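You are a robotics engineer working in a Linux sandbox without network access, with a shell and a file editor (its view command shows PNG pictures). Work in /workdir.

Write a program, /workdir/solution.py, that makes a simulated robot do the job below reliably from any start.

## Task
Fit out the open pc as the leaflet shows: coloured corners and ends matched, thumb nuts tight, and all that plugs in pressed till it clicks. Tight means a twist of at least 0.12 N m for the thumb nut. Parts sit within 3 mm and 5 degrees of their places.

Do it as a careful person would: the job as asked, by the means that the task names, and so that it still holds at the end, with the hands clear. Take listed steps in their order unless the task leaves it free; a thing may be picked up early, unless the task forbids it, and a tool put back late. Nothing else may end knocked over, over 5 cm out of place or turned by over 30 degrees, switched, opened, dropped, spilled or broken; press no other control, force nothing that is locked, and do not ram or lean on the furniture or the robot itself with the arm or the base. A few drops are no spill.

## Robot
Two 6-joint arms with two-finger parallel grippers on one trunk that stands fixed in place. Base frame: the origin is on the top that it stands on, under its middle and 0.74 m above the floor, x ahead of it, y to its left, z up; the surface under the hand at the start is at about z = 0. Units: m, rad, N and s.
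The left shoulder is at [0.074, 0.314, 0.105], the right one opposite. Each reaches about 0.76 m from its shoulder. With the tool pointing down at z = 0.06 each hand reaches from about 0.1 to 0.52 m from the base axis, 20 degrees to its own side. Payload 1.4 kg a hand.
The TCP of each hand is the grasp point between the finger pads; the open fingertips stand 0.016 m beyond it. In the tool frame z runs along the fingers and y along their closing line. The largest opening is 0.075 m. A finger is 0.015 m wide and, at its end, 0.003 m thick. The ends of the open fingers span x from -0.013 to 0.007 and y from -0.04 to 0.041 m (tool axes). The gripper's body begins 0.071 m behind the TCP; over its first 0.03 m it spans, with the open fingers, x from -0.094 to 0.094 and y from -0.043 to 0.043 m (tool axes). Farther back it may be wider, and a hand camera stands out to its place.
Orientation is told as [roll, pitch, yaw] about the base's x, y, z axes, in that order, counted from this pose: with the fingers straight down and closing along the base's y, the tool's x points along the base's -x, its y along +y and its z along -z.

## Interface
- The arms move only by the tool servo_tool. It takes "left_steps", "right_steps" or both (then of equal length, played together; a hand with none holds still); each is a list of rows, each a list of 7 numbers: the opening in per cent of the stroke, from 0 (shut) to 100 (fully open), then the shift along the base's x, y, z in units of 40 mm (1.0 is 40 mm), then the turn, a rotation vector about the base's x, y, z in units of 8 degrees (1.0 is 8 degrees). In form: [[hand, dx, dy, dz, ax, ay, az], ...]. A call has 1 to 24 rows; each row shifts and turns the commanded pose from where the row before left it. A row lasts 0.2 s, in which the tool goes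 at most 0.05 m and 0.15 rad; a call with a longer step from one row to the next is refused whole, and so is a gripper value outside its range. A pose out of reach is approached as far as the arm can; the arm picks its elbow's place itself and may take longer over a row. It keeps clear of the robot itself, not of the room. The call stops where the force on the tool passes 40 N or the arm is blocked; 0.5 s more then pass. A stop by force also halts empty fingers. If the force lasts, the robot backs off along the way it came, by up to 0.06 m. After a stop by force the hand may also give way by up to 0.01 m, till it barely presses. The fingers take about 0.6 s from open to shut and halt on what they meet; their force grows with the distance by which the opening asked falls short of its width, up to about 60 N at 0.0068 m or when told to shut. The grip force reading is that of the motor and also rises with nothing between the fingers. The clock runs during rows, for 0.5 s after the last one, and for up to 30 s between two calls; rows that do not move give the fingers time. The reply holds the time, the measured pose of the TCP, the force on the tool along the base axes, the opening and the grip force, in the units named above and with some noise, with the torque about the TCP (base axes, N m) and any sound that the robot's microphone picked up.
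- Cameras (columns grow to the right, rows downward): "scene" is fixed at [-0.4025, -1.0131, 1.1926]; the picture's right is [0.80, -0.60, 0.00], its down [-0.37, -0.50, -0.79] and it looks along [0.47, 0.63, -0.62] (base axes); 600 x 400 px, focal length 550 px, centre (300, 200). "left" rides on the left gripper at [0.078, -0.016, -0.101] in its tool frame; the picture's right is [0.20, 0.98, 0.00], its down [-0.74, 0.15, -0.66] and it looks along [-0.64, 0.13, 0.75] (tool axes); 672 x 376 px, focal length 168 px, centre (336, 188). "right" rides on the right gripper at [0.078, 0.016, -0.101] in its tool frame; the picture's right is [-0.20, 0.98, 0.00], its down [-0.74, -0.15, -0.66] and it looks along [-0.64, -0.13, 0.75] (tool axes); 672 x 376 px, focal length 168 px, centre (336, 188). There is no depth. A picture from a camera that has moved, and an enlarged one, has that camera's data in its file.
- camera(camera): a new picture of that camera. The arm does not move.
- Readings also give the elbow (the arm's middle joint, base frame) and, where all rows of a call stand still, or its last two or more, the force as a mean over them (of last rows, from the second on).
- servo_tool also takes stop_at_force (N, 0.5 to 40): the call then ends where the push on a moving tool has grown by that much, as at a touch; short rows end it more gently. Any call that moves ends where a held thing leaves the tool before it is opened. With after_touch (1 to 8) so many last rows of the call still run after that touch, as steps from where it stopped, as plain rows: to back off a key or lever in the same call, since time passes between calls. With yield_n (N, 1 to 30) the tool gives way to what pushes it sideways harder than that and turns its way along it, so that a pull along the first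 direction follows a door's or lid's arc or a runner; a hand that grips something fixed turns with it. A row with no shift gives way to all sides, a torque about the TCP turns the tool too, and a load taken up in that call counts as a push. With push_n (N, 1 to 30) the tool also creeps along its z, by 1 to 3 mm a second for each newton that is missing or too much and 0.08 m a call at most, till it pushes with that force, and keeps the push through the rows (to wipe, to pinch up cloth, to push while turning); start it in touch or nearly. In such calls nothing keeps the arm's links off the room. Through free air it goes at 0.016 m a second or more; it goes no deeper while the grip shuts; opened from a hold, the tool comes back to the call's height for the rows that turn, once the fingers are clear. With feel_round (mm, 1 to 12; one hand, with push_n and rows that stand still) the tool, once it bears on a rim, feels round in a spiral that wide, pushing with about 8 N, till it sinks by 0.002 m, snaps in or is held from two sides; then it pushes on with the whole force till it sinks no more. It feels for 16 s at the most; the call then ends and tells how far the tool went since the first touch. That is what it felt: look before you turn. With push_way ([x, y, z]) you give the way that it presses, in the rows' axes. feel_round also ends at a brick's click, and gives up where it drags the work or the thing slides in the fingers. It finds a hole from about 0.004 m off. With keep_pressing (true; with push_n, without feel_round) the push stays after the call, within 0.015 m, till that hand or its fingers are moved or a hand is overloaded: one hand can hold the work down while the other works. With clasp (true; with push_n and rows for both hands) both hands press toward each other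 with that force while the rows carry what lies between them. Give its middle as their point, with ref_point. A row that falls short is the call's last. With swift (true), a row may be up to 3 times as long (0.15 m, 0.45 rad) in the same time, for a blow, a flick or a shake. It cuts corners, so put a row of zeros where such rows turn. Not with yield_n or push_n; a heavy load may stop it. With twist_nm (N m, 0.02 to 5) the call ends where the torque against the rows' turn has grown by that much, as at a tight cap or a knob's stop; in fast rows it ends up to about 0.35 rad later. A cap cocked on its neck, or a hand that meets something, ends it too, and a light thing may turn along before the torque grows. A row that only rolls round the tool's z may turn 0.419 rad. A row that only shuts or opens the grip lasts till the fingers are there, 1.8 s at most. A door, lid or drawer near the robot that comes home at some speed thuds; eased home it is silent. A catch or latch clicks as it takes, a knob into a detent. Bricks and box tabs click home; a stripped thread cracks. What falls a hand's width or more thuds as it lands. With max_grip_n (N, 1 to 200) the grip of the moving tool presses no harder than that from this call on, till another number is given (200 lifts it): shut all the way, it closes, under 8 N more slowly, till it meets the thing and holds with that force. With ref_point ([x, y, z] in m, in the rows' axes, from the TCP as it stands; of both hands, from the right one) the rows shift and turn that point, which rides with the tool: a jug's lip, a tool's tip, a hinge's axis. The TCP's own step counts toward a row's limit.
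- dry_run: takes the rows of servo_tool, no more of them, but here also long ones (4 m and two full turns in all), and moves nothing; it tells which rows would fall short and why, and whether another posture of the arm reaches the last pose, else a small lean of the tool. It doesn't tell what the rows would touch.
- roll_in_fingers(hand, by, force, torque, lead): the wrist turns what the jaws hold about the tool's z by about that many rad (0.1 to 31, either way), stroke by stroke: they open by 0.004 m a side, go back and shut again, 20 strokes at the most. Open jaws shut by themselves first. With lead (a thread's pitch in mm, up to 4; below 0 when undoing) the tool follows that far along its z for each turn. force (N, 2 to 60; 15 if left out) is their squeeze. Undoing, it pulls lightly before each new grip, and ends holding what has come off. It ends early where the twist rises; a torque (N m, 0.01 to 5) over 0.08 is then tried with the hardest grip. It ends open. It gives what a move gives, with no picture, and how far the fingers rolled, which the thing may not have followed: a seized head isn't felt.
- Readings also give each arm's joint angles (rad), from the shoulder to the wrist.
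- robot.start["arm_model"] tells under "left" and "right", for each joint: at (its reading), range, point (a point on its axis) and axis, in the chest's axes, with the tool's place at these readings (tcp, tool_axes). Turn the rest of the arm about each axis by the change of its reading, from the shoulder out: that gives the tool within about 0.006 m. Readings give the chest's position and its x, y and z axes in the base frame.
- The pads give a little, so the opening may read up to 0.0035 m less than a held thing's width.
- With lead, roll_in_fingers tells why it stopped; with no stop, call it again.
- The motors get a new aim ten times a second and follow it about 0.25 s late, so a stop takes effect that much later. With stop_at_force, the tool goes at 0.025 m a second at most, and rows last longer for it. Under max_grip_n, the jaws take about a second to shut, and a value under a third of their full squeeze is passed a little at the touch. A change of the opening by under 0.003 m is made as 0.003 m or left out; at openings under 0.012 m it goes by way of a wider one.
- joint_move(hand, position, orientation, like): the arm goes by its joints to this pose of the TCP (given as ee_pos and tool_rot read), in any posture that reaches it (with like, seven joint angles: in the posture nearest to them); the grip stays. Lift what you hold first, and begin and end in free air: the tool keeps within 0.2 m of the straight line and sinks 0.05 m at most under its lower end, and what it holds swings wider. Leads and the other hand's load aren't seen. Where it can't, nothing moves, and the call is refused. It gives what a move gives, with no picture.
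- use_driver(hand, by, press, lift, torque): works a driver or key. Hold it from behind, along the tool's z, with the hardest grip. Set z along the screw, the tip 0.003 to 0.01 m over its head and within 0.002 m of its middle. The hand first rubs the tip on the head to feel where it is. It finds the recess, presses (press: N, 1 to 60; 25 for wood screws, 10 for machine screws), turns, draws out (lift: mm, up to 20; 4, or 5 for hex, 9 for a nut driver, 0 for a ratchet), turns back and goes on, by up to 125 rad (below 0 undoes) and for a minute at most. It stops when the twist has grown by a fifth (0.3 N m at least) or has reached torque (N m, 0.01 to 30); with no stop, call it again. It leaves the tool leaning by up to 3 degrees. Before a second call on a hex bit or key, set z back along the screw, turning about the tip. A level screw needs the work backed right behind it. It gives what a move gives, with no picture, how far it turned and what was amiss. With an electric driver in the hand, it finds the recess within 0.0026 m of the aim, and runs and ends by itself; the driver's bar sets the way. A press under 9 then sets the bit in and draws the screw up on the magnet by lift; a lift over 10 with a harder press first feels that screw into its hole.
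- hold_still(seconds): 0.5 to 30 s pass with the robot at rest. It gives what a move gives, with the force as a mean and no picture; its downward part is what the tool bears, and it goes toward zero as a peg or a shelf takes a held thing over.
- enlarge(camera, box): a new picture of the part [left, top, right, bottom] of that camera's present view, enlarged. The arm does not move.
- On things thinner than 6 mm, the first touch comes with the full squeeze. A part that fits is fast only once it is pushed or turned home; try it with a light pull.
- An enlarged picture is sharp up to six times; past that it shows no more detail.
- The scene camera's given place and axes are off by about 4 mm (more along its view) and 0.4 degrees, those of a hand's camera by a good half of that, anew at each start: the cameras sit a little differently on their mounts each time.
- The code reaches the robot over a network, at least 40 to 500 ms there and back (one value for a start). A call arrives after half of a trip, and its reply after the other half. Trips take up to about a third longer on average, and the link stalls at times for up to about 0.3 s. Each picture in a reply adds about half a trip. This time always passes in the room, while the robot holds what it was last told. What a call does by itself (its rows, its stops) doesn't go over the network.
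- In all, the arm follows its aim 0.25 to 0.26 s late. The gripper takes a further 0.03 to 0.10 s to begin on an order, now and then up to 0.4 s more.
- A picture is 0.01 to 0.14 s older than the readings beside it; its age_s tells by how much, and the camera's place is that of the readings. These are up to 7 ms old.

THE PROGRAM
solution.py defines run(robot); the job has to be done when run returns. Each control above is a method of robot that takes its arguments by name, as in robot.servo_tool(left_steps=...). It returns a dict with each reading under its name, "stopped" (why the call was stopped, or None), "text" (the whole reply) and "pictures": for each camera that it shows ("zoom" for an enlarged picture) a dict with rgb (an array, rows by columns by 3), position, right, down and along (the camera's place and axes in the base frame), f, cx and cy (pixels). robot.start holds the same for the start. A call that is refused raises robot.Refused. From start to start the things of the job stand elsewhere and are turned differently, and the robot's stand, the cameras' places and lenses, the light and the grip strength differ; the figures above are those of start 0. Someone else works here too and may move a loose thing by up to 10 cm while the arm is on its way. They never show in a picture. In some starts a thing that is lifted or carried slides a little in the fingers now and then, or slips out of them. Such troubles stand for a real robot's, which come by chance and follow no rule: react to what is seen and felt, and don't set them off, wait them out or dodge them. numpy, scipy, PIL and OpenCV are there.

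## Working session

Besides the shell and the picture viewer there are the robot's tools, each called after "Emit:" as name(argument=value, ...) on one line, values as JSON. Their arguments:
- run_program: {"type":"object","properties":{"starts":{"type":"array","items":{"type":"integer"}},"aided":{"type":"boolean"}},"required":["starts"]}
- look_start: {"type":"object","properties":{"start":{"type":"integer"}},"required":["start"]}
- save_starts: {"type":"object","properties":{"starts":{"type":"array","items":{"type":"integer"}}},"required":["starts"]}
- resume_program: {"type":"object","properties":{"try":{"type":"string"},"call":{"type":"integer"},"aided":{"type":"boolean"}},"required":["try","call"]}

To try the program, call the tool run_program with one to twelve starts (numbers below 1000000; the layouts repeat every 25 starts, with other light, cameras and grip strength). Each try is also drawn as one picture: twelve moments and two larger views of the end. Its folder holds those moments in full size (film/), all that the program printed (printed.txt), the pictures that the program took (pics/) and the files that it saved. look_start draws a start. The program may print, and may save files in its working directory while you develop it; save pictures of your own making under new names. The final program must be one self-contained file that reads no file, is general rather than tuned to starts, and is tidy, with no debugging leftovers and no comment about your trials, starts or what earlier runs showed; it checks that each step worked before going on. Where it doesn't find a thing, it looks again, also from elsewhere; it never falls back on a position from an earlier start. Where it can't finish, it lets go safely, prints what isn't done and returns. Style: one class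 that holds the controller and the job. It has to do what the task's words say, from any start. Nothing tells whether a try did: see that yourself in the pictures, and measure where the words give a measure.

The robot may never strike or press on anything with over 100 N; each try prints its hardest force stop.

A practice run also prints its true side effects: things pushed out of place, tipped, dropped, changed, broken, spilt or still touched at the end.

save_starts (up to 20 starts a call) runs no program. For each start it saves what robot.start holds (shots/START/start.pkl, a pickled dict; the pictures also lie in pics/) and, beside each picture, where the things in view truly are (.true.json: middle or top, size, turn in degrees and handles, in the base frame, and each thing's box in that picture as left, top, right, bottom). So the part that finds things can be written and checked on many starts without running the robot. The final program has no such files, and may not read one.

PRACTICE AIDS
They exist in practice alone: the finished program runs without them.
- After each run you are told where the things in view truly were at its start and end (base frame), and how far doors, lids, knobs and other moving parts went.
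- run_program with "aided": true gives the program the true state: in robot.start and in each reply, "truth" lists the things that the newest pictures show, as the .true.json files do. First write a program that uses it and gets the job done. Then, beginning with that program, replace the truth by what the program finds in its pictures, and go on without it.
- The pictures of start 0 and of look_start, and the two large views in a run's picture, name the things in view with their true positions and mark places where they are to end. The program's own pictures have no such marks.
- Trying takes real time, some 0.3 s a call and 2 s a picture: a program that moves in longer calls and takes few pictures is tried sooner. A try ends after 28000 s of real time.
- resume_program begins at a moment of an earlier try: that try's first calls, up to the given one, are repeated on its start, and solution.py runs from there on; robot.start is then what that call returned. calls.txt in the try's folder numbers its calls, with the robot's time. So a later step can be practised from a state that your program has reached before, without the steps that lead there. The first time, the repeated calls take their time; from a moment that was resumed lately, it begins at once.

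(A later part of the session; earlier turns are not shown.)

```bash
cd /workdir; cat src/i_find.py src/j_plan.py exp/dev.py exp/full.py
```

```text
    # ------------------------------------------------------------ finding the things

    def workable(self, points):
        """Which of these points lie on the work area around the PC and within an arm's reach."""
        x, y, _ = np.moveaxis(apply(inverse(self.pc.pose), points), -1, 0)
        return ((points[..., X] > 0) & (points[..., X] < 0.69) & (np.abs(y) < 0.52)
                & (np.hypot(points[..., X] - 0.06, np.abs(points[..., Y]) - 0.3) < 0.66))

    def work_area(self, spacing, covered=False):
        """Places on the table of the work area that nothing known covers, or else on top of what does."""
        places = np.array([(x, y, 0) for x in np.arange(0.01, 0.7, spacing) for y in np.arange(-0.9, 0.95, spacing)])
        places = places[self.workable(places)]
        places[:, Z] = np.maximum(-room_over(relief(self.scene(), self.fixtures), places), 0)
        return places[places[:, Z] < (0.06 if covered else 3 * MM)]

    def prepare(self, views, without=()):
        """Gives each view a sketch in which the known things are entered."""
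        for view in views:
            view.sketch = sketch(view)
            cover(view.sketch, view.own + self.scene(without) + [(fixtures_shape(), np.eye(4))])
        return views

    def find_leaflets(self, views):
        """Finds the leaflet behind the PC and its neighbour."""
        shape = leaflet_shape()
        for beside in (0, -0.665):
            guess = self.pc.pose @ pose(position=[0.17, beside, 0])
            foot = apply(guess, [[x, y, 1.7 * x] for x in (0, 0.04) for y in np.linspace(-0.25 - beside / 2, 0.25, 5)])
            best = sorted(views, key=lambda view: -shown(view, foot))[:8]
            seen = max((fit(best, shape, guess @ pose(position=[x, y, 0]), doubt([0.2, 0.5, 1.2], [7, 9, 0.3]),
                            self.scene(), 3, 60) for x in np.linspace(-0.03, 0.03, 4) for y in np.linspace(-0.04, 0.04, 5)),
                       key=lambda result: result.found)
            self.things.append(Record(kind=None, shape=shape, seat=None,
                                      pose=seen.pose if seen.found > 0.25 else guess @ pose(position=[-0.035, 0, 0])))

    def take_stock(self, first_views):
        """Looks over the work area and enters the parts, their holders and whatever else stands there."""
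        for view in first_views:
            view.tool = self.links(view.arm, view.joints).tool
            view.pose, view.own[0] = view.tool @ view.arm.mount, (view.own[0][0], view.tool)
        views = self.survey(self.work_area(0.03), 12) + first_views
        return self.read_stock(views)

    def read_stock(self, views):
        self.things = []
        self.find_leaflets(views)
        self.prepare(views)
        wanted = [kind for kind in self.kinds for _ in kind.seats]
        for kind in holder_kinds() + sorted(wanted, key=lambda k: SEARCH_ORDER.index(k.marks[0])):
            self.things.append(Record(kind=kind, shape=kind.shape, pose=None, last=None, seat=None))
            self.spot(views, self.things[-1], self.workable)
        for holder in self.present():
            if holder.kind and not len(holder.kind.seats):
                frames = [holder.pose] + mistakable(holder.kind, holder.pose)
                seen = max((weigh(views, holder.kind, f, self.scene([holder])) for f in frames), key=lambda seen: seen.merit)
                holder.pose = bedded(holder.kind, seen.pose)
        self.map_clutter(views, self.workable)
        return views

    def spot(self, views, thing, allowed):
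        """Enters where the views show a thing that is missing."""
        outside = lambda points: (np.abs(apply(inverse(self.pc.pose), points)[:, :2]) > self.pc.shape.high[:2]).any(1)
        seen = detect(views, thing.kind, lambda p: allowed(p) & (outside(p) | (thing.kind.leans > 1)), self.present(), self.random)
        thing.seen = seen  #dbg
        if seen:
            thing.pose = bedded(thing.kind, seen.pose)
            for view in views:
                cover(view.sketch, [(thing.shape, thing.pose)])

    def look_around(self, place, radius, stops, parts):
        """Looks anew at the table around a place, for these parts and for whatever else stands there."""
        near = lambda points: self.workable(points) & (length((points - place)[..., :2]) < radius)
        before = [part.pose for part in parts]
        for part in parts:
            part.pose = None
        places = self.work_area(0.03, any(part.kind.leans > 1 for part in parts))
        views = self.prepare(self.survey(places[near(places)], stops)) if near(places).any() else []
        for part, frame in zip(parts, before) if views else []:
            self.spot(views, part, near)
            trace('look_around', part.kind.name, radius, *([part.pose[:3, 3] / MM, 'up', part.pose[Z, :3], 'merit %.2f' % part.seen.merit] if part.seen else ['nothing']))  #dbg
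            part.pose = frame if part.pose is None else part.pose
        if views:
            self.map_clutter(views, near)

    def look_for(self, part):
        """Looks for a part that is missing: near its last place, and then all over."""
        for radius, stops in ((0.14, 5), (0.25, 7), (2, 12))[2 * (part.last is None):]:
            self.look_around(self.pc.pose[:3, 3] if part.last is None else part.last, radius, stops, [part])
            if part.pose is not None:
                return

    def map_clutter(self, views, seen):
        """Raises the ground outside the work area, and at the places seen where unknown things stand."""
        cells = np.stack(np.meshgrid(*[np.arange(0, n, 2) for n in MAP_SIZE], indexing="ij"), -1)
        places = np.dstack([MAP_LOW + (cells + 1) * CELL, 0 * cells[..., 0]])
        heights = np.where(self.workable(places) | (np.abs(places[..., Y]) < 0.25), self.clutter * ~seen(places), 0.09)
        free = seen(places) & (room_over(relief(self.scene(), self.fixtures), places + 6 * MM * UP, 9) > 8 * MM)
        heights[free] = clutter([view.sketch for view in views], places[free])
        heights = cv2.morphologyEx(np.float32(heights), cv2.MORPH_OPEN, np.ones((2, 2)))
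        self.clutter = cv2.morphologyEx(heights, cv2.MORPH_CLOSE, np.ones((3, 3)))
        self.ground = np.maximum(self.fixtures, np.kron(self.clutter, np.ones((2, 2), np.float32)))
        self.chart()

    # ------------------------------------------------------------ choosing grips

    def rate(self, arm, tools, widths, rise):
        """What it costs to have the open hand at each of these poses and to lift it from there."""
        joints = self.solve(arm, tools)
        ease = np.minimum(self.reach(arm, joints), self.reach(arm, self.solve(arm, shifted(tools, rise * UP))))
        chosen = np.nonzero((ease > 0.03) & (tools[:, Z, Z] < -0.5) & (np.abs(tools[:, Z, Y]) < 0.75))[0]
        other = self.other(arm)
        parked = Record(**{**vars(other), "joints": self.parking(other), "load": None})
        costs = np.full(len(tools), np.inf)
        for batch in np.array_split(chosen, len(chosen) // 100 + 1) if len(chosen) else []:
            room = self.room(arm, joints[batch], np.minimum(widths[batch] + 2 * SLACK, STROKE), None, parked)
            costs[batch] = np.where(room > 0.5 * MM, 4 * MM / (np.abs(room) + MM) + 0.04 / ease[batch], np.inf)
        return costs + self.distrust(arm, joints)

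    def distrust(self, arm, joints):
        """What it costs to come near postures in which something went wrong; it also makes the plans vary."""
        near = [3 * np.exp(-(length(joints - tried) / 0.4) ** 2) for who, tried in filter(None, self.setbacks) if who is arm]
        return sum(near) + 0.5 * len(self.setbacks) * self.random.random(len(joints))

    def rate_picks(self, arm, kind, frames, grips):
        """What it costs to pick a part up or set it down, for each of its poses and each grip."""
        tools = frames[:, None] @ grips.pose
        lever = length((apply(tools, PAD) - apply(frames, kind.shape.middle)[:, None])[..., :2])
        costs = self.rate(arm, tools.reshape(-1, 4, 4), np.tile(grips.width, len(frames)), 0.5 * HOVER)
        return costs.reshape(lever.shape) + grips.cost + (lever / 0.06) ** 2 + 2 * (1 + tools[..., Z, Z])

    def rate_seats(self, arm, kind, frames, grips):
        """What it costs to press a part home, for each of its poses there and each grip."""
        tools = (frames[:, None] @ grips.pose).reshape(-1, 4, 4)
        costs = self.rate(arm, tools, np.tile(grips.width, len(frames)), kind.entry + 0.012)
        lead = deflection(arm.side, self.solve(arm, tools), -kind.force * UP)
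        costs += 15 * np.maximum((lead / MOST_LEAD).max(1) - 0.85, 0) + (2 + kind.force / 6) * (1 + tools[:, Z, Z])
        lever = length(apply(grips.pose, PAD)[:, :2]) / (0.012 + 0.25 * kind.shape.high[:2].max())
        return costs.reshape(len(frames), -1) + grips.cost + lever ** 2 * (0.25 + kind.force / 48)

    def raised(self, frame, grips):
        """The grips for a part that lies in this pose, raised where the fingertips would meet what is under it."""
        corners = np.array([(x, y, TIP) for x in (-0.006, 0.006) for y in (-SLACK, SLACK)])
        tips = apply(frame @ grips.pose, corners + np.sign(corners) * [0, 0.5, 0] * grips.width[:, None, None])
        rise = np.clip(1.2 * MM - room_over(self.levels, tips - 0.01 * UP).min(1) - 0.01, 0, 3 * MM)
        grips = grips.copy()
        grips.pose = grips.approach = shifted(grips.pose, rise[:, None] * frame[Z, :3])
        grips.cost += rise / (2 * MM)
        return grips

    def picks(self, arm, part, askew):
        """A part's grips with what it costs to pick it up in each.

        If need be the fingers close askew and wider, and so turn the part into the grip."""
        grips = self.raised(part.pose, part.kind.grips)
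        grips.cost = self.rate_picks(arm, part.kind, part.pose[None], grips)[0]
        upper = np.nonzero((part.pose @ grips.pose)[:, Z, Z] < -0.3)[0]
        if askew and len(upper):
            index = self.random.choice(upper, 12000)
            steps = self.random.uniform(-1, 1, (len(index), 6)) * [25 * DEG, 4 * DEG, 30 * DEG, 3 * MM, 2 * MM, 0]
            steps *= self.random.random((len(index), 1)) ** 0.5
            trials = part.kind.grips[index]
            trials.pose = nudged(trials.pose @ pose(position=PAD), steps) @ pose(position=-PAD)
            trials.cost += 2 + (length(steps[:, :3]) / (14 * DEG)) ** 2
            near = np.nonzero(self.reach(arm, self.solve(arm, part.pose @ trials.pose)) > 0.03)[0][:2500]
            index, trials = index[near], self.raised(part.pose, trials[near])
            points = apply(inverse(trials.pose), part.kind.skin)
            for _ in range(5):
                tight = room_to_hand(points, np.minimum(trials.width[:, None] + 2 * SLACK, STROKE)).min(1, initial=1) < 2 * MM
                trials.width += 4 * MM * tight
            index, trials = index[~tight], self.raised(part.pose, trials[~tight])
            costs = self.rate_picks(arm, part.kind, part.pose[None], trials)[0]
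            for k in cheapest(costs):
                if costs[k] < grips.cost[index[k]]:
                    grips[index[k]] = (*grips[index[k]].item()[:2], costs[k], trials.pose[k],
                                       min(trials.width[k] + 2 * SLACK, STROKE))
        return grips

    def seat_poses(self, kind, seat):
        return self.pc.pose @ pose(position=seat) @ kind.turns

    def plan(self, part, seat, askew=False):
        """The cheapest way to bring a part to its seat: its cost, the first arm and grip, and what follows."""
        kind, count = part.kind, len(part.kind.turns)
        self.chart(part)
        seats = self.seat_poses(kind, seat)
        best, holds, ends = Record(cost=np.inf), {}, {}
        for arm in self.arms:
            ends[arm.name] = np.tile(self.rate_seats(arm, kind, seats, kind.grips[:len(kind.grips) // count]).min(0), count)
            if arm.load:
                grips = as_grips([(inverse(arm.load.pose), arm.load.width, 0)])
                costs = self.rate_seats(arm, kind, seats, grips).min(0)
            elif self.other(arm).load:
                continue
            else:
                grips = self.picks(arm, part, askew)
                costs = grips.cost + ends[arm.name]
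            if costs.min() < best.cost:
                best = Record(cost=costs.min(), arm=arm, grip=grips[costs.argmin()], then=functools.partial(self.insert, arm, seat))
            holds[arm.name] = grips[varied(grips, grips.cost, 24)]
        for planner in (self.plan_relay, self.plan_handovers):
            best = planner(kind, holds, ends, best)
        trace('plan', kind.name, 'holds', [len(h) for h in holds.values()], 'ends', np.array([e.min() for e in ends.values()]), 'cost %.1f' % best.cost, *([best.arm.name, best.then.func.__name__] if best.cost < 99 else []))  #dbg
        if best.cost > 15 and not askew and not any(arm.load for arm in self.arms):
            return self.plan(part, seat, True)
        return best

    def free_spots(self, kind, count):
        """Poses in which a part can stand on the bare table, the handiest for both arms first."""
        places = np.array([(x, y, 0) for x in np.arange(0.1, 0.5, 0.015) for y in np.arange(-0.5, 0.5, 0.015)])
        radius = length(kind.shape.high[:2]) + 0.006
        disc = np.array([spin(Z, angle)[:, X] * r for angle in np.arange(0, 6.28, 0.3) for r in np.arange(0, radius, 0.006)])
        room = room_over(self.levels, places[:, None] + disc + 2 * MM * UP, 20).min(1)
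        awkward = np.max([length(places - shoulder(side)) for side in (1, -1)], 0) - 4 * room
        spots = []
        for place in places[np.argsort(awkward)][room[np.argsort(awkward)] > 5 * MM]:
            if len(spots) < count and all(length(place - spot) > 0.04 for spot in spots):
                spots.append(place)
        return pose(spin(Z, np.arange(12) * 30 * DEG), np.reshape(spots, (-1, 1, 3))).reshape(-1, 4, 4)

    def plan_relay(self, kind, holds, ends, best):
        """The best plan, or a cheaper one in which the part is set down on the table and taken up anew."""
        spots = self.free_spots(kind, 6) if kind.stands and best.cost > 2 + REGRIP else []
        onward = np.full(len(spots), np.inf)
        for arm in self.arms if len(spots) else []:
            chosen = varied(kind.grips, ends[arm.name][:len(kind.grips) // len(kind.turns)], 8)
            if len(chosen):
                costs = self.rate_picks(arm, kind, spots, self.raised(spots[0], kind.grips[chosen])) + ends[arm.name][chosen]
                onward = np.minimum(onward, costs.min(1))
        for arm in self.arms if len(spots) else []:
            grips = holds.get(arm.name, [])[:12]
            if len(grips):
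                costs = self.rate_picks(arm, kind, spots, grips) + onward[:, None] + REGRIP
                spot, k = np.unravel_index(costs.argmin(), costs.shape)
                if costs.min() < best.cost:
                    best = Record(cost=costs.min(), arm=arm, grip=grips[k], then=functools.partial(self.set_down, arm, spots[spot]))
        return best

    def plan_handovers(self, kind, holds, ends, best):
        """The best plan, or a cheaper one in which the hands pass the part to each other once or more."""
        least = min(grips.cost.min(initial=np.inf) for grips in holds.values())
        awkward = kind.grips.cost + (length(apply(kind.grips.pose, PAD) - kind.shape.middle) / 0.06) ** 2
        for passes in range(3):
            onward = {}
            for giver in self.arms:
                ahead = ends[self.other(giver).name]
                chosen = varied(kind.grips, np.where(least + REGRIP + ahead < best.cost, ahead, np.inf), 60)
                grips, own = kind.grips[chosen], holds.get(giver.name, kind.grips[:0])
                costs = own.cost[:, None] + passing_costs(own, grips) + ahead[chosen]
                for i, j in zip(*np.unravel_index(cheapest(costs.ravel())[:12], costs.shape)) if costs.size else []:
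                    joints = self.meeting(giver, own[i], grips[j]) if costs[i, j] < best.cost else None
                    if joints is not None:
                        best = Record(cost=costs[i, j], arm=giver, grip=own[i],
                                      then=functools.partial(self.hand_over, giver, joints, grips[j]))
                onward[giver.name] = grips, ahead[chosen]
            if passes == 2 or best.cost < least + (passes + 2) * REGRIP + 2:
                break
            between = self.random.permutation(len(kind.grips))[:300]
            ends = {name: np.full(len(kind.grips), np.inf) for name in ends}
            for name, (grips, ahead) in onward.items():
                costs = passing_costs(kind.grips[between], grips[:24]) + ahead[:24]
                ends[name][between] = awkward[between] + costs.min(1, initial=np.inf)
        return best

    def meeting(self, giver, held, grip):
        """The giver's joint angles at which the other hand can come to this grip, or None."""
        taker = self.other(giver)
        tools = meeting_poses(giver.side)
        theirs = tools @ inverse(held.pose) @ grip.pose
        joints = [self.solve(arm, np.stack([own, own @ BACK], 1)) for arm, own in ((giver, tools), (taker, theirs))]
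        ease = np.minimum(self.reach(giver, joints[0]), self.reach(taker, joints[1])).min(1)
        doubts = self.distrust(giver, joints[0][:, 0]) + self.distrust(taker, joints[1][:, 1])
        for k in np.argsort(0.6 * tools[:, Z, 3] - np.minimum(ease, 0.3) + 0.05 * doubts)[:10]:
            if ease[k] > 0.08 and all(
                    self.room(arm, own[k], width).min() > 0.025 and self.room(arm, own[k], width, None, Record(
                        **{**vars(self.other(arm)), "joints": others[k, 0], "load": None, "width": across})).min() > 2 * MM
                    for arm, own, others, width, across in ((giver, *joints, held.width, grip.width),
                                                            (taker, *joints[::-1], grip.width, held.width))):
                return joints[0][k, 0]
        return None

# ---- development harness
import pickle as _pk, time as _tm, os as _os, sys as _sys, resource as _rs, glob as _gl, zlib as _zl, traceback as _tb
np.set_printoptions(precision=1, suppress=True, linewidth=200)
class Counter:
    def __init__(s, robot, n=0): s.r=robot; s.n=n; s.start=robot.start; s.Refused=robot.Refused; s.t=0; s.truth={}
    def __getattr__(s, k):
        f=getattr(s.r,k)
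        def call(**a):
            s.n+=1; r=f(**a); s.t=r.get('time_s',s.t)
            if r.get('heard') and r['heard']!='snap': print('[%d] HEARD'%s.n,r['heard'])
            if r.get('stopped') and 'twist_nm' not in a: print('[%d] STOPPED'%s.n,r['stopped'])
            if 'truth' in r: s.truth=r['truth']
            return r
        return call
def bare(shapes):
    keep=[(s,s.templates) for s in shapes]
    for s in shapes: s.templates={}
    return keep
def save(a, name):
    if not hasattr(a.robot,'n'): return
    d=dict(a.__dict__); d['robot']=d['levels']=None
    keep=bare(list({id(s):s for s in [a.pc.shape]+[k.shape for k in a.kinds]+[t.shape for t in a.things]}.values()))
    open(f'state_{a.robot.n:04d}_{name}.pkl','wb').write(_zl.compress(_pk.dumps((d, a.robot.n)),1))
    for s,t in keep: s.templates=t
def restore(robot, path):
    raw=open(sorted(_gl.glob(path if path[0]=='/' else '/workdir/runs/'+path))[-1],'rb').read()
    d,n=_pk.loads(raw if raw[0]==0x80 else _zl.decompress(raw)); a=Assembler.__new__(Assembler); a.__dict__=d; a.robot=Counter(robot,n); CUR[0]=a
    a.kinds=part_kinds(); new={k.name:k for k in a.kinds+holder_kinds()}; a.pc.shape=pc_shape(); a.pc.kind=None
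    for t in a.things:
        if t.kind: t.kind=tumbled(new[t.kind.name]) if t.kind.leans>1 else new[t.kind.name]; t.shape=t.kind.shape
        t.__dict__.setdefault('last',None); t.__dict__.setdefault('seat',None)
    for arm in a.arms: arm.__dict__.setdefault('trim',np.zeros(6))
    d.setdefault('clicks',0); d['setbacks']=d.get('setbacks') or []; d.setdefault('attempt',None); d.setdefault('clutter',np.where(a.ground>a.fixtures,a.ground,0)[::2,::2])
    a.chart(); return a
def plot(a, name='map.png'):
    im=relief(a.scene(),a.ground)[...,0]/1e4; im=cv2.applyColorMap(np.uint8(np.clip(np.sqrt(im/.1),0,1)*255),cv2.COLORMAP_TURBO)
    y=int((a.pc.pose[1,3]-MAP_LOW[1])/CELL); cv2.imwrite(name,im[90:460,max(0,y-290):y+290][::-1,::-1])
LEVEL=1.5; CUR=[None]; LOG=[None]; KEEP=True
def trace(*a,level=1):
    if level<=LEVEL: print('[%d]'%(CUR[0].robot.n if CUR[0] and hasattr(CUR[0].robot,'n') else 0),*a)
def steps(a,b): return gap(a,b)*np.repeat([1/DEG,1/MM],3)
def name_of(shape):
    a=CUR[0]
    return 'pc' if shape is a.pc.shape else next((t.kind.name if t.kind else 'leaflet' for t in a.things if t.shape is shape),None)
def shot(views,shape,frame,others,name):
    n=CUR[0].robot.n
    for k,view in enumerate(views):
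        im=(255*(view.rgb/255.)**0.7).astype(np.uint8)
        for p in outline(view,[(s,inverse(view.pose)@f) for s,f in [(shape,frame)]+view.own+others],1500,4).pixels: im[int(p[1]),int(p[0])]=(255,0,255)
        im=np.ascontiguousarray(im[::-1,::-1,::-1]); cv2.putText(im,'%d %s %s'%(n,name,view.arm.name),(4,16),0,0.6,(0,255,255),1); cv2.imwrite('v%04d_%s%d.jpg'%(n,name,k),im,[1,80])
    if KEEP:
        vs=[dict(rgb=cv2.imencode('.jpg',v.rgb,[1,95])[1],pose=v.pose,tool=v.tool,joints=v.joints,white=v.white,f=v.f,centre=v.centre,size=v.size,arm=v.arm.name) for v in views]
        arms=[dict(joints=x.joints,play=x.play,width=x.width) for x in CUR[0].arms]
        _pk.dump(dict(n=n,name=name,views=vs,arms=arms,shape=name_of(shape),frame=frame,others=[(name_of(s),f) for s,f in others]),open('views.pk','ab'))
def job(a, only=None):
    """All steps not yet done; goes on after a failed one."""
    out=[]
    for i,k in enumerate(a.kinds):
        for j,seat in enumerate(k.seats):
            there=[t for t in a.things if t.kind and t.kind.name==k.name and t.seat is not None and np.abs(t.seat-seat).max()<.005]
            if (only and (i,j) not in only and i not in only) or (there and (not k.proud or getattr(there[0],'tight',0))): continue
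            n=a.robot.n; print('== %d.%d'%(i,j),k.name)
            try:
                a.persist(a.advance,k,seat); out.append('%d.%d:%d%s'%(i,j,a.robot.n-n,'/%d'%len(a.setbacks) if a.setbacks else ''))
                for t in a.things: t.tight=t.seat is not None
            except Exception as e:
                print('FAILED',k.name,repr(e)); out.append('%d.%d:FAIL'%(i,j))
                if not isinstance(e,Trouble): print(_tb.format_exc()[-900:]); save(a,'crash')
                a.let_go()
                if any(x.load for x in a.arms): break
            save(a,'after_%d_%d'%(i,j))
    a.let_go()
    return 'RESULT '+' '.join(out)+' calls %d time %.0f cpu %.0f MB %d'%(a.robot.n,a.robot.t,_tm.process_time(),_rs.getrusage(0).ru_maxrss>>10)
def quietly(f):
    old=_sys.stdout; _sys.stdout=open('log.txt','w',1)
    try: r=f()
    except Exception: r=_tb.format_exc()[-900:]; print(r)
    else: print(r)
    _sys.stdout=old; print(r)
def fresh(robot,only=None):
    a=CUR[0]=Assembler(Counter(robot)); a.wake(); a.persist(a.get_ready); plot(a); save(a,'stock')
    print('pc',a.pc.pose[:2,3]*1e3,' '.join('%s %.2f'%(t.kind.name[:4],t.seen.merit if t.seen else 0) for t in a.things if t.kind))
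    return job(a,only)
def known(robot):
    import json
    pos=np.array(robot.start['pictures']['scene']['position'])
    table=json.load(open('/workdir/dev/starts.json'))
    L=min(table,key=lambda k:length(np.array(table[k])-pos)); assert length(np.array(table[L])-pos)<2e-4,'unknown start'
    f=sorted(_gl.glob('/workdir/runs/*_start%s/state_*stock.pkl'%L))[-1]
    a=restore(robot,f); a.robot.n=0; a.start_no=int(L)
    keep=[(arm.given_mount,arm.mount) for arm in a.arms]; a.note(robot.start)
    for arm in a.arms: arm.aim=read_pose(robot.start,arm.name); arm.opening=STROKE
    a.wake()
    for arm,(g,m) in zip(a.arms,keep): arm.given_mount,arm.mount=g,m
    return a

def run(robot):
    quietly(lambda: fresh(robot))
```

```bash
cd /workdir; cat src/a_head.py src/c_models.py
```

```text
"""Fits out the open PC as its leaflet shows, with two arms and their hand cameras.

Every thing is a small model of convex solids. The cameras lay these models on their pictures to
tell where things are, and the same models keep the hands clear of what stands around. Lengths are
in m, except in the models, which are in mm.
"""
import functools
import heapq
import itertools
import math
from types import SimpleNamespace as Record

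import cv2
import numpy as np
from scipy.optimize import least_squares
from scipy.spatial import ConvexHull
from scipy.spatial.transform import Rotation

cv2.setNumThreads(1)
MM = 0.001
DEG = math.pi / 180
UP = np.array([0.0, 0.0, 1.0])
DOWNWARD = np.diag([-1.0, 1.0, -1.0])
X, Y, Z = range(3)


# ---------------------------------------------------------------- poses (singly or in stacks)

def spin(axis, angle):
    angle = np.asarray(angle, float)
    i, j = (axis + 1) % 3, (axis + 2) % 3
    out = np.zeros(angle.shape + (3, 3))
    out[..., axis, axis] = 1
    out[..., i, i] = out[..., j, j] = np.cos(angle)
    out[..., j, i] = np.sin(angle)
    out[..., i, j] = -out[..., j, i]
    return out


def exp_rot(vector):
    return Rotation.from_rotvec(vector).as_matrix()


def log_rot(matrix):
    return Rotation.from_matrix(matrix).as_rotvec()


def pose(rotation=np.eye(3), position=(0, 0, 0)):
    out = np.zeros(np.broadcast_shapes(np.shape(rotation)[:-2], np.shape(position)[:-1]) + (4, 4))
    out[..., :3, :3], out[..., :3, 3], out[..., 3, 3] = rotation, position, 1
    return out


def inverse(frame):
    back = np.swapaxes(frame[..., :3, :3], -1, -2)
    return pose(back, -(back @ frame[..., :3, 3:])[..., 0])


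def apply(frame, points):
    """Points in a frame's axes, told in its parent's."""
    turned = np.asarray(points, float) @ np.swapaxes(frame[..., :3, :3], -1, -2)
    stacked = frame.ndim > 2 and np.ndim(points) > 1
    return turned + (frame[..., None, :3, 3] if stacked else frame[..., :3, 3])


def shifted(frame, shift):
    return pose(frame[..., :3, :3], frame[..., :3, 3] + shift)


def nudged(frame, step):
    """The frame after a small step (turn, shift) in its own axes."""
    return frame @ pose(exp_rot(step[..., :3]), step[..., 3:])


def gap(start, end):
    """The step (turn, shift) in start's axes that leads to end."""
    between = inverse(start) @ end
    return np.concatenate([log_rot(between[..., :3, :3]), between[..., :3, 3]], -1)


def length(vector):
    return np.linalg.norm(vector, axis=-1)


def unit(vector):
    return np.asarray(vector, float) / np.maximum(length(vector), 1e-12)[..., None]


def axes_from(along, across):
    """The rotation whose z is along and whose y is as near to across as may be."""
    along = unit(along)
    first = unit(np.cross(across, along))
    return np.stack(np.broadcast_arrays(first, np.cross(along, first), along), -1)


def doubt(degrees, millimetres):
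    """The covariance of a step, from its spreads about and along the axes."""
    return np.diag(np.r_[np.ones(3) * degrees * DEG, np.ones(3) * millimetres * MM] ** 2)

SIGNS = list(itertools.product((1, -1), (1, -1)))
FIRM = 35.5    # N, a little under the force at which the arms stop by themselves
SOCKET = (50.1, 44.6)
STUDS = [(SOCKET[0] + 37.5 * i, SOCKET[1] + 37.5 * j) for i, j in SIGNS]


def span(middle, half):
    return middle - half, middle + half


def pc_shape():
    """The case and its board, in mm: x away from the robot, y to the left."""
    x, y = SOCKET
    solids = walls("black", (-110, 110), (-143, 143), (0, 33.8), 2.5)
    solids += box("metal", (-107.5, 107.5), (-140.5, 140.5), (0, 6))
    solids += box("green", (-103.3, 103.3), (-57.5, 137), (10.4, 12))
    solids += box("blue", (-27, -19.4), (22, 115.4), (12, 20))
    solids += box("white", (-79.2, -71.5), (78.3, 111.3), (12, 20))
    solids += box("ochre", span(x, 17.1), span(y, 17.1), (12, 19))
    solids += prism("yellow", [(33.3, 77.7), (17, 77.7), (17, 61.4)], (12, 12.2))
    for i, j in SIGNS:
        solids += box("black", (x + 19.3 * i, x + 22.3 * i), (y + 13.2 * j, y + 22.3 * j), (12, 21.8))
        solids += box("black", (x + 13.2 * i, x + 22.3 * i), (y + 19.3 * j, y + 22.3 * j), (12, 21.8))
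    for x, y in [(5.1 + 11 * k, 99.7) for k in range(9)] + [(-56.1, 73.7 + 12 * k) for k in range(4)]:
        solids += rod("metal", x, y, [(12, 3.05), (18.7, 3.05)], 12)
    for x, y in STUDS:
        solids += rod("ochre", x, y, [(12, 4.15), (26.8, 4.15)], 12)
        solids += rod("metal", x, y, [(26.8, 2.55), (38.5, 2.55), (40.3, 1.3)], 12)
    for y in (-20.8, -46.7):
        solids += box("black", (-48, 92.1), span(y, 4.3), (12, 20))
        solids += box("white", (92.1, 98.1), span(y, 4.3), (12, 23.6))
    for y in (-82.7, -118.7):
        solids += walls("black", (-104.1, 1.4), span(y, 8), (6, 28), 1.6)
        solids += box("yellow", (1.4, 4.2), span(y, 8), (6, 28))
        solids += box("black", (-102.5, -49), span(y, 6.4), (6, 11)) + box("black", (-4, -0.2), span(y, 6.4), (6, 11))
    solids += walls("metal", (11, 103.6), (-129.2, -72.1), (6, 20), 1.7)
    solids += walls("black", (18.6, 81.6), (111.7, 133.9), (12, 28), 1.7)
    solids += walls("black", (-96.7, -59.7), (-52.4, -15.4), (12, 18.2), 1.7)
    return body(solids)


def rack_shape():
    """The slotted foam holder."""
    solids = box("pink", (-135, 135), (-80, 80), (0, 8))
    for x in (-118, -74, -28, 28):
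        solids += box("pink", span(x, 14.5), (-74.5, 74.5), (8, 17))
    for x in (71, 117):
        solids += walls("pink", span(x, 11.5), (-57, 57), (8, 28), 4)
    return body(solids)


def mat_shape():
    """The pegged foam holder."""
    solids = box("pink", (-100, 100), (-50, 50), (0, 8)) + box("pink", (-68, -42), (-34, -8), (8, 20))
    solids += walls("pink", (16.4, 84.2), (-39.4, -12.6), (8, 20), 4)
    for x in (-78, -34, 10, 54):
        solids += rod("white", x, 30.4, [(8, 2), (18.5, 2)], 8)
    return body(solids)


def leaflet_shape():
    """A leaflet leaning back, from the middle of its foot."""
    return body([hull("paper", [(x + k, y, z) for x, z in ((0, 0), (157, 271)) for y in (-211, 211) for k in (0, 2)])])


# The parts, each turned as it sits in the PC, with its origin under the middle of what plugs in.

def processor_shape():
    return body(box("green", (-18.8, 18.8), (-18.8, 18.8), (0, 2)) + box("metal", (-17.4, 17.4), (-17.4, 17.4), (2, 4.7))
                + prism("yellow", [(-16.6, 16.6), (-3.4, 16.6), (-16.6, 3.4)], (4.7, 4.8)))


def large_sink_shape():
    solids = box("metal", (-17, 17), (-17, 17), (0, 2.7)) + box("metal", (-45, 45), (-45, 45), (2.7, 5.7))
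    for k in range(14):
        solids += box("metal", (-28, 28), span(-27 + 54 * k / 13, 1), (5.7, 27.6))
    for i, j in SIGNS:
        solids += rod("any", 37.5 * i, 37.5 * j, [(5.7, 3.6), (5.8, 3.6)])
        solids += rod("black", 22.5 * i, 22.5 * j, [(27.6, 2), (32, 2), (34.8, 0.7)], 12)
    return body(solids)


def nut_shape():
    return body(rod("yellow", 0, 0, [(0, 5.4), (26.1, 5.4)], 24) + rod("yellow", 0, 0, [(26.1, 8.3), (38, 8.3)], 24))


def cooler_fan_shape():
    solids = box("black", (-28, 28), (-28, 28), (0, 15))
    solids += rod("any", 0, 0, [(-0.05, 26), (15.05, 26)], 32) + rod("red", 0, 0, [(-0.1, 11), (15.1, 11)], 24)
    for i, j in SIGNS:
        solids += rod("any", 22.5 * i, 22.5 * j, [(-0.05, 2.5), (15.05, 2.5)], 12)
    return body(solids)


def case_fan_shape():
    return body(box("black", (-28, 28), (-7.5, 7.5), (0, 56)) + rod("any", 0, 28, [(-7.55, 26), (7.55, 26)], 32, Y)
                + rod("white", 0, 28, [(-7.6, 11), (7.6, 11)], 24, Y))


def small_sink_shape():
    solids = box("blue", (-15, 15), (-15, 15), (0, 3))
    for k in range(7):
        solids += box("blue", (-15, 15), span(-13.8 + 4.6 * k, 1.2), (3, 20))
    return body(solids)


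def memory_shape():
    return body(box("red", (-66, 44.2), (-3.3, 3.3), (6.1, 35.5)) + box("white", (44.2, 66), (-3.5, 3.5), (6.1, 35.5))
                + box("yellow", (-65.7, 65.7), (-0.8, 0.8), (0, 6.1)))


def graphics_shape():
    solids = box("black", (-0.8, 0.8), (-66, 66.5), (6.7, 61)) + box("yellow", (-0.8, 0.8), (-42.7, 42.7), (0, 6.7))
    solids += box("purple", (-13.4, -0.8), (-61.3, 48.1), (7.5, 60.2)) + box("metal", (-14.8, 3.3), (66.5, 67.7), (6.7, 64.7))
    solids += rod("black", -11.4, 33.5, [(-13.5, 22.1), (-13.4, 22.1)], 24, X)
    return body(solids + rod("metal", -11.4, 33.5, [(-13.6, 8.2), (-13.5, 8.2)], 16, X))


def network_shape():
    solids = box("green", (-0.8, 0.8), (-34.9, 40.3), (6.7, 52.8)) + box("yellow", (-0.8, 0.8), (-12.3, 12.3), (0, 6.7))
    solids += box("green", (-9.2, -0.8), (-26.8, 13.7), (8.7, 52.1)) + box("metal", (-14.8, 3.3), (40.3, 41.5), (6.7, 56.7))
    return body(solids + box("metal", (-12.4, -0.8), (18.3, 40.3), (7, 26.4)))


def drive_shape():
    solids = box("metal", (-49.9, 49.9), (-4.7, 4.7), (4.8, 70.6)) + box("black", (3, 43), (-2.8, 2.8), (0, 4.8))
    return body(solids + box("black", (-49.9, 26.1), (-4.7, 4.7), (70.6, 74.1))
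                + box("yellow", (26.1, 49.9), (-4.7, 4.7), (70.6, 74.1)))


def supply_shape():
    solids = box("slate", (-42.5, 42.5), (-25, 25), (0, 55)) + box("white", (-34, 34), (-25.1, 25.1), (18, 40))
    for k in range(-5, 6):
        solids += box("black", span(6.7 * k, 1.5), (-17, 17), (55, 55.1))
    return body(solids)


def site(x, y, z, axis, width, depth, cost=0):
    """A place to grip: its middle, the axis along which the jaws close, its width, and how far the tips go past it.

    A cost marks one that is only for want of a better."""
    return Record(point=np.array([x, y, z]) * MM, axis=axis, width=width * MM, depth=depth * MM, cost=cost)


def kind(name, shape, marks, seats=(), sites=(), entry=0, symmetry=1, doubles=(), heights=(0, 8), rests=(0,),
         stands=False, base=None, force=6, clicks=False, proud=0):
    """A kind of thing.

    marks are the paints by which it is spotted, doubles the quarter turns after which it looks much
    the same, heights those of what it may rest on and rests its leans about y there. It enters its
    seats in the PC, or on another part as its base, over entry mm, in any of symmetry turns, and is
    pressed with up to force N; a nut then stands proud mm over its seat. One that stands can be set down."""
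    turns = pose(spin(Z, np.arange(symmetry) * 2 * math.pi / symmetry))
    return Record(name=name, shape=shape, marks=marks, seats=np.array(seats) * MM, entry=entry * MM, turns=turns,
                  skin=skin(shape.solids, 5 * MM), grips=grips_of(shape, sites, turns), doubles=doubles, heights=heights,
                  rests=spin(Y, np.array(rests) * DEG), leans=int(any(rests)), stands=stands, base=base,
                  force=force, clicks=clicks, proud=proud * MM, slant=(12 if proud else 4) * DEG, round=symmetry > 4)


def tumbled(kind):
    """The same kind of thing after a fall: it may lie on any side, and in the PC as well."""
    sides = np.r_[kind.rests, spin(Y, np.array([0, 90, -90, 180]) * DEG), spin(X, np.array([90, -90]) * DEG)]
    return Record(**{**vars(kind), "rests": sides[:10], "leans": 2, "heights": (0, 0, 8, 12, 20, 30)})


@functools.lru_cache(1)
def part_kinds():
    """The parts in the leaflet's order."""
    return [
        kind("processor", processor_shape(), ["yellow"], [(*SOCKET, 19)],
             [site(0, 0, 0.8, axis, 37.6, depth) for axis in (X, Y) for depth in (2.5, 4.5)]
             + [site(x, y, 2.4, Z, 4.7, 4, 2) for x, y in ((11, 0), (-11, 0), (0, 11), (0, -11))],
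             entry=3, doubles=(1, 2, 3), heights=(20,), stands=True),
        kind("large heat sink", large_sink_shape(), ["metal"], [(*SOCKET, 24)],
             [site(0, 0, 18, axis, 56, 7) for axis in (X, Y)] + [site(0, 0, 1.3, axis, 34, 0.5, 6) for axis in (X, Y)]
             + [site(x, y, 4.2, Z, 3, 5, 4) for x, y in ((38, 0), (0, 38))]
             + [site(0, 16, 20, X, 56, 7, 1), site(16, 0, 20, Y, 56, 7, 1)],
             entry=14, symmetry=2, doubles=(1,), heights=(0,), stands=True),
        kind("thumb nut", nut_shape(), ["yellow"], [(*stud, 29.8) for stud in STUDS],
             [site(0, 0, 32, Y, 16.6, 4.5), site(0, 0, 8, Y, 10.8, 3.5), site(0, 0, 14, Y, 10.8, 3.5)],
             entry=10.5, symmetry=8, doubles=(2,), heights=(0, 0, 8), rests=(83.6,), force=2, proud=4.2),
        kind("red cooler fan", cooler_fan_shape(), ["red"], [(*SOCKET, 51.6)],
             [site(0, 0, 8, Y, 56, 4), site(-19, 0, 8, Y, 56, 4, 1), site(19, 0, 8, Y, 56, 4, 1), site(21, 21, 7.5, Z, 15, 6, 2)],
             entry=7, symmetry=4, stands=True, base="large heat sink", force=FIRM, clicks=True),
        kind("small heat sink", small_sink_shape(), ["blue"], [(-78.2, -33.9, 13)],
             [site(0, 0, 13, axis, 30, 5) for axis in (X, Y)] + [site(x, 0, 15, Y, 30, 4, 1) for x in (-9, 9)]
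             + [site(0, y, 15, X, 30, 4, 1) for y in (-9, 9)] + [site(0, 0, 10, Z, 20, 4, 2)],
             entry=5.2, symmetry=2, doubles=(1,), stands=True, force=FIRM, clicks=True),
        kind("case fan", case_fan_shape(), ["black"], [(50.1, 122.8, 12)],
             [site(0, 0, 44, X, 56, 8)] + [site(x, 0, 47, Y, 15, 9) for x in (0, 20)] + [site(20, 0, 14, Y, 15, 6)]
             + [site(0, 0, z, X, 56, 4, 0.5) for z in (10, 28, 46)] + [site(x, 0, 28, Z, 56, 4, 0.5) for x in (0, 18)],
             entry=16, symmetry=2, heights=(8,), force=FIRM),
        kind("memory module", memory_shape(), ["red"], [(22.05, y, 13.5) for y in (-20.8, -46.7)],
             [site(x, 0, 26, Y, 6.6, 8) for x in (0, -20, 20, -48, 48)]
             + [site(x, 0, 17.75, Z, 35.5, 3, 1) for x in (0, -30, 30, -55, 55)],
             entry=6.5, doubles=(2,), heights=(11,), force=FIRM, clicks=True),
        kind("network card", network_shape(), ["green"], [(-75.35, 94.8, 13.5)],
             [site(-4.15, y, 39, X, 9.9, 8) for y in (0, -16)] + [site(-4.15, -12, 20, X, 9.9, 6, 1)]
             + [site(-2, 0, 26.25, Z, 52.5, 5), site(-2, 26, 29.55, Z, 45.9, 5), site(-2, -23, 29.55, Z, 45.9, 5)]
             + [site(-9, 40.9, 42, Y, 1.2, 4, 6)],
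             entry=6.5, doubles=(1, 2, 3), heights=(0, 10), rests=(0, -90, -90), force=FIRM, clicks=True),
        kind("graphics card", graphics_shape(), ["black", "purple", "yellow"], [(-23.2, 68.7, 13.5)],
             [site(-6.25, y, 46, X, 14.1, 9) for y in (0, -22, 22, -48)] + [site(-6.25, y, 20, X, 14.1, 7, 1) for y in (-40, 30)]
             + [site(-3, y, 30.25, Z, 60.5, 6) for y in (0, -32, 32)]
             + [site(-3, y, 33.55, Z, 53.9, 5) for y in (-54, 54)] + [site(-8, 67.1, z, Y, 1.2, 4, 6) for z in (20, 36, 52)],
             entry=6.5, doubles=(2,), heights=(0, 10), rests=(0, -90, -90), force=FIRM, clicks=True),
        kind("disk drive", drive_shape(), ["yellow"], [(-51.35, y, 6.2) for y in (-82.7, -118.7)],
             [site(x, 0, 58, Y, 9.4, 10) for x in (0, -16, 16, -32, 32)] + [site(x, 0, 24, Y, 9.4, 10) for x in (-30, 0, 30)]
             + [site(x, 0, 66, Y, 9.4, 6, 1) for x in (-42, 42)] + [site(x, 0, 39.45, Z, 69.3, 3.5, 3) for x in (-12, -36)],
             entry=22, doubles=(2,), heights=(8,), force=FIRM, clicks=True),
        kind("power supply", supply_shape(), ["slate", "black"], [(57.3, -100.65, 6)],
             [site(x, 0, 42, Y, 50, 9) for x in (0, -16, 16)] + [site(x, 0, 46, Y, 50, 8, 1) for x in (-32, 32)]
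             + [site(x, 0, 12, Y, 50, 8, 1) for x in (0, -25, 25)] + [site(x, 12, 27.5, Z, 55, 8, 1) for x in (0, -25, 25)],
             entry=14, symmetry=2, heights=(0,), stands=True, force=FIRM),
    ]


def holder_kinds():
    return [kind(name, shape, ["pink"], doubles=(2,), heights=(0,))
            for name, shape in (("slotted holder", rack_shape()), ("pegged holder", mat_shape()))]
```

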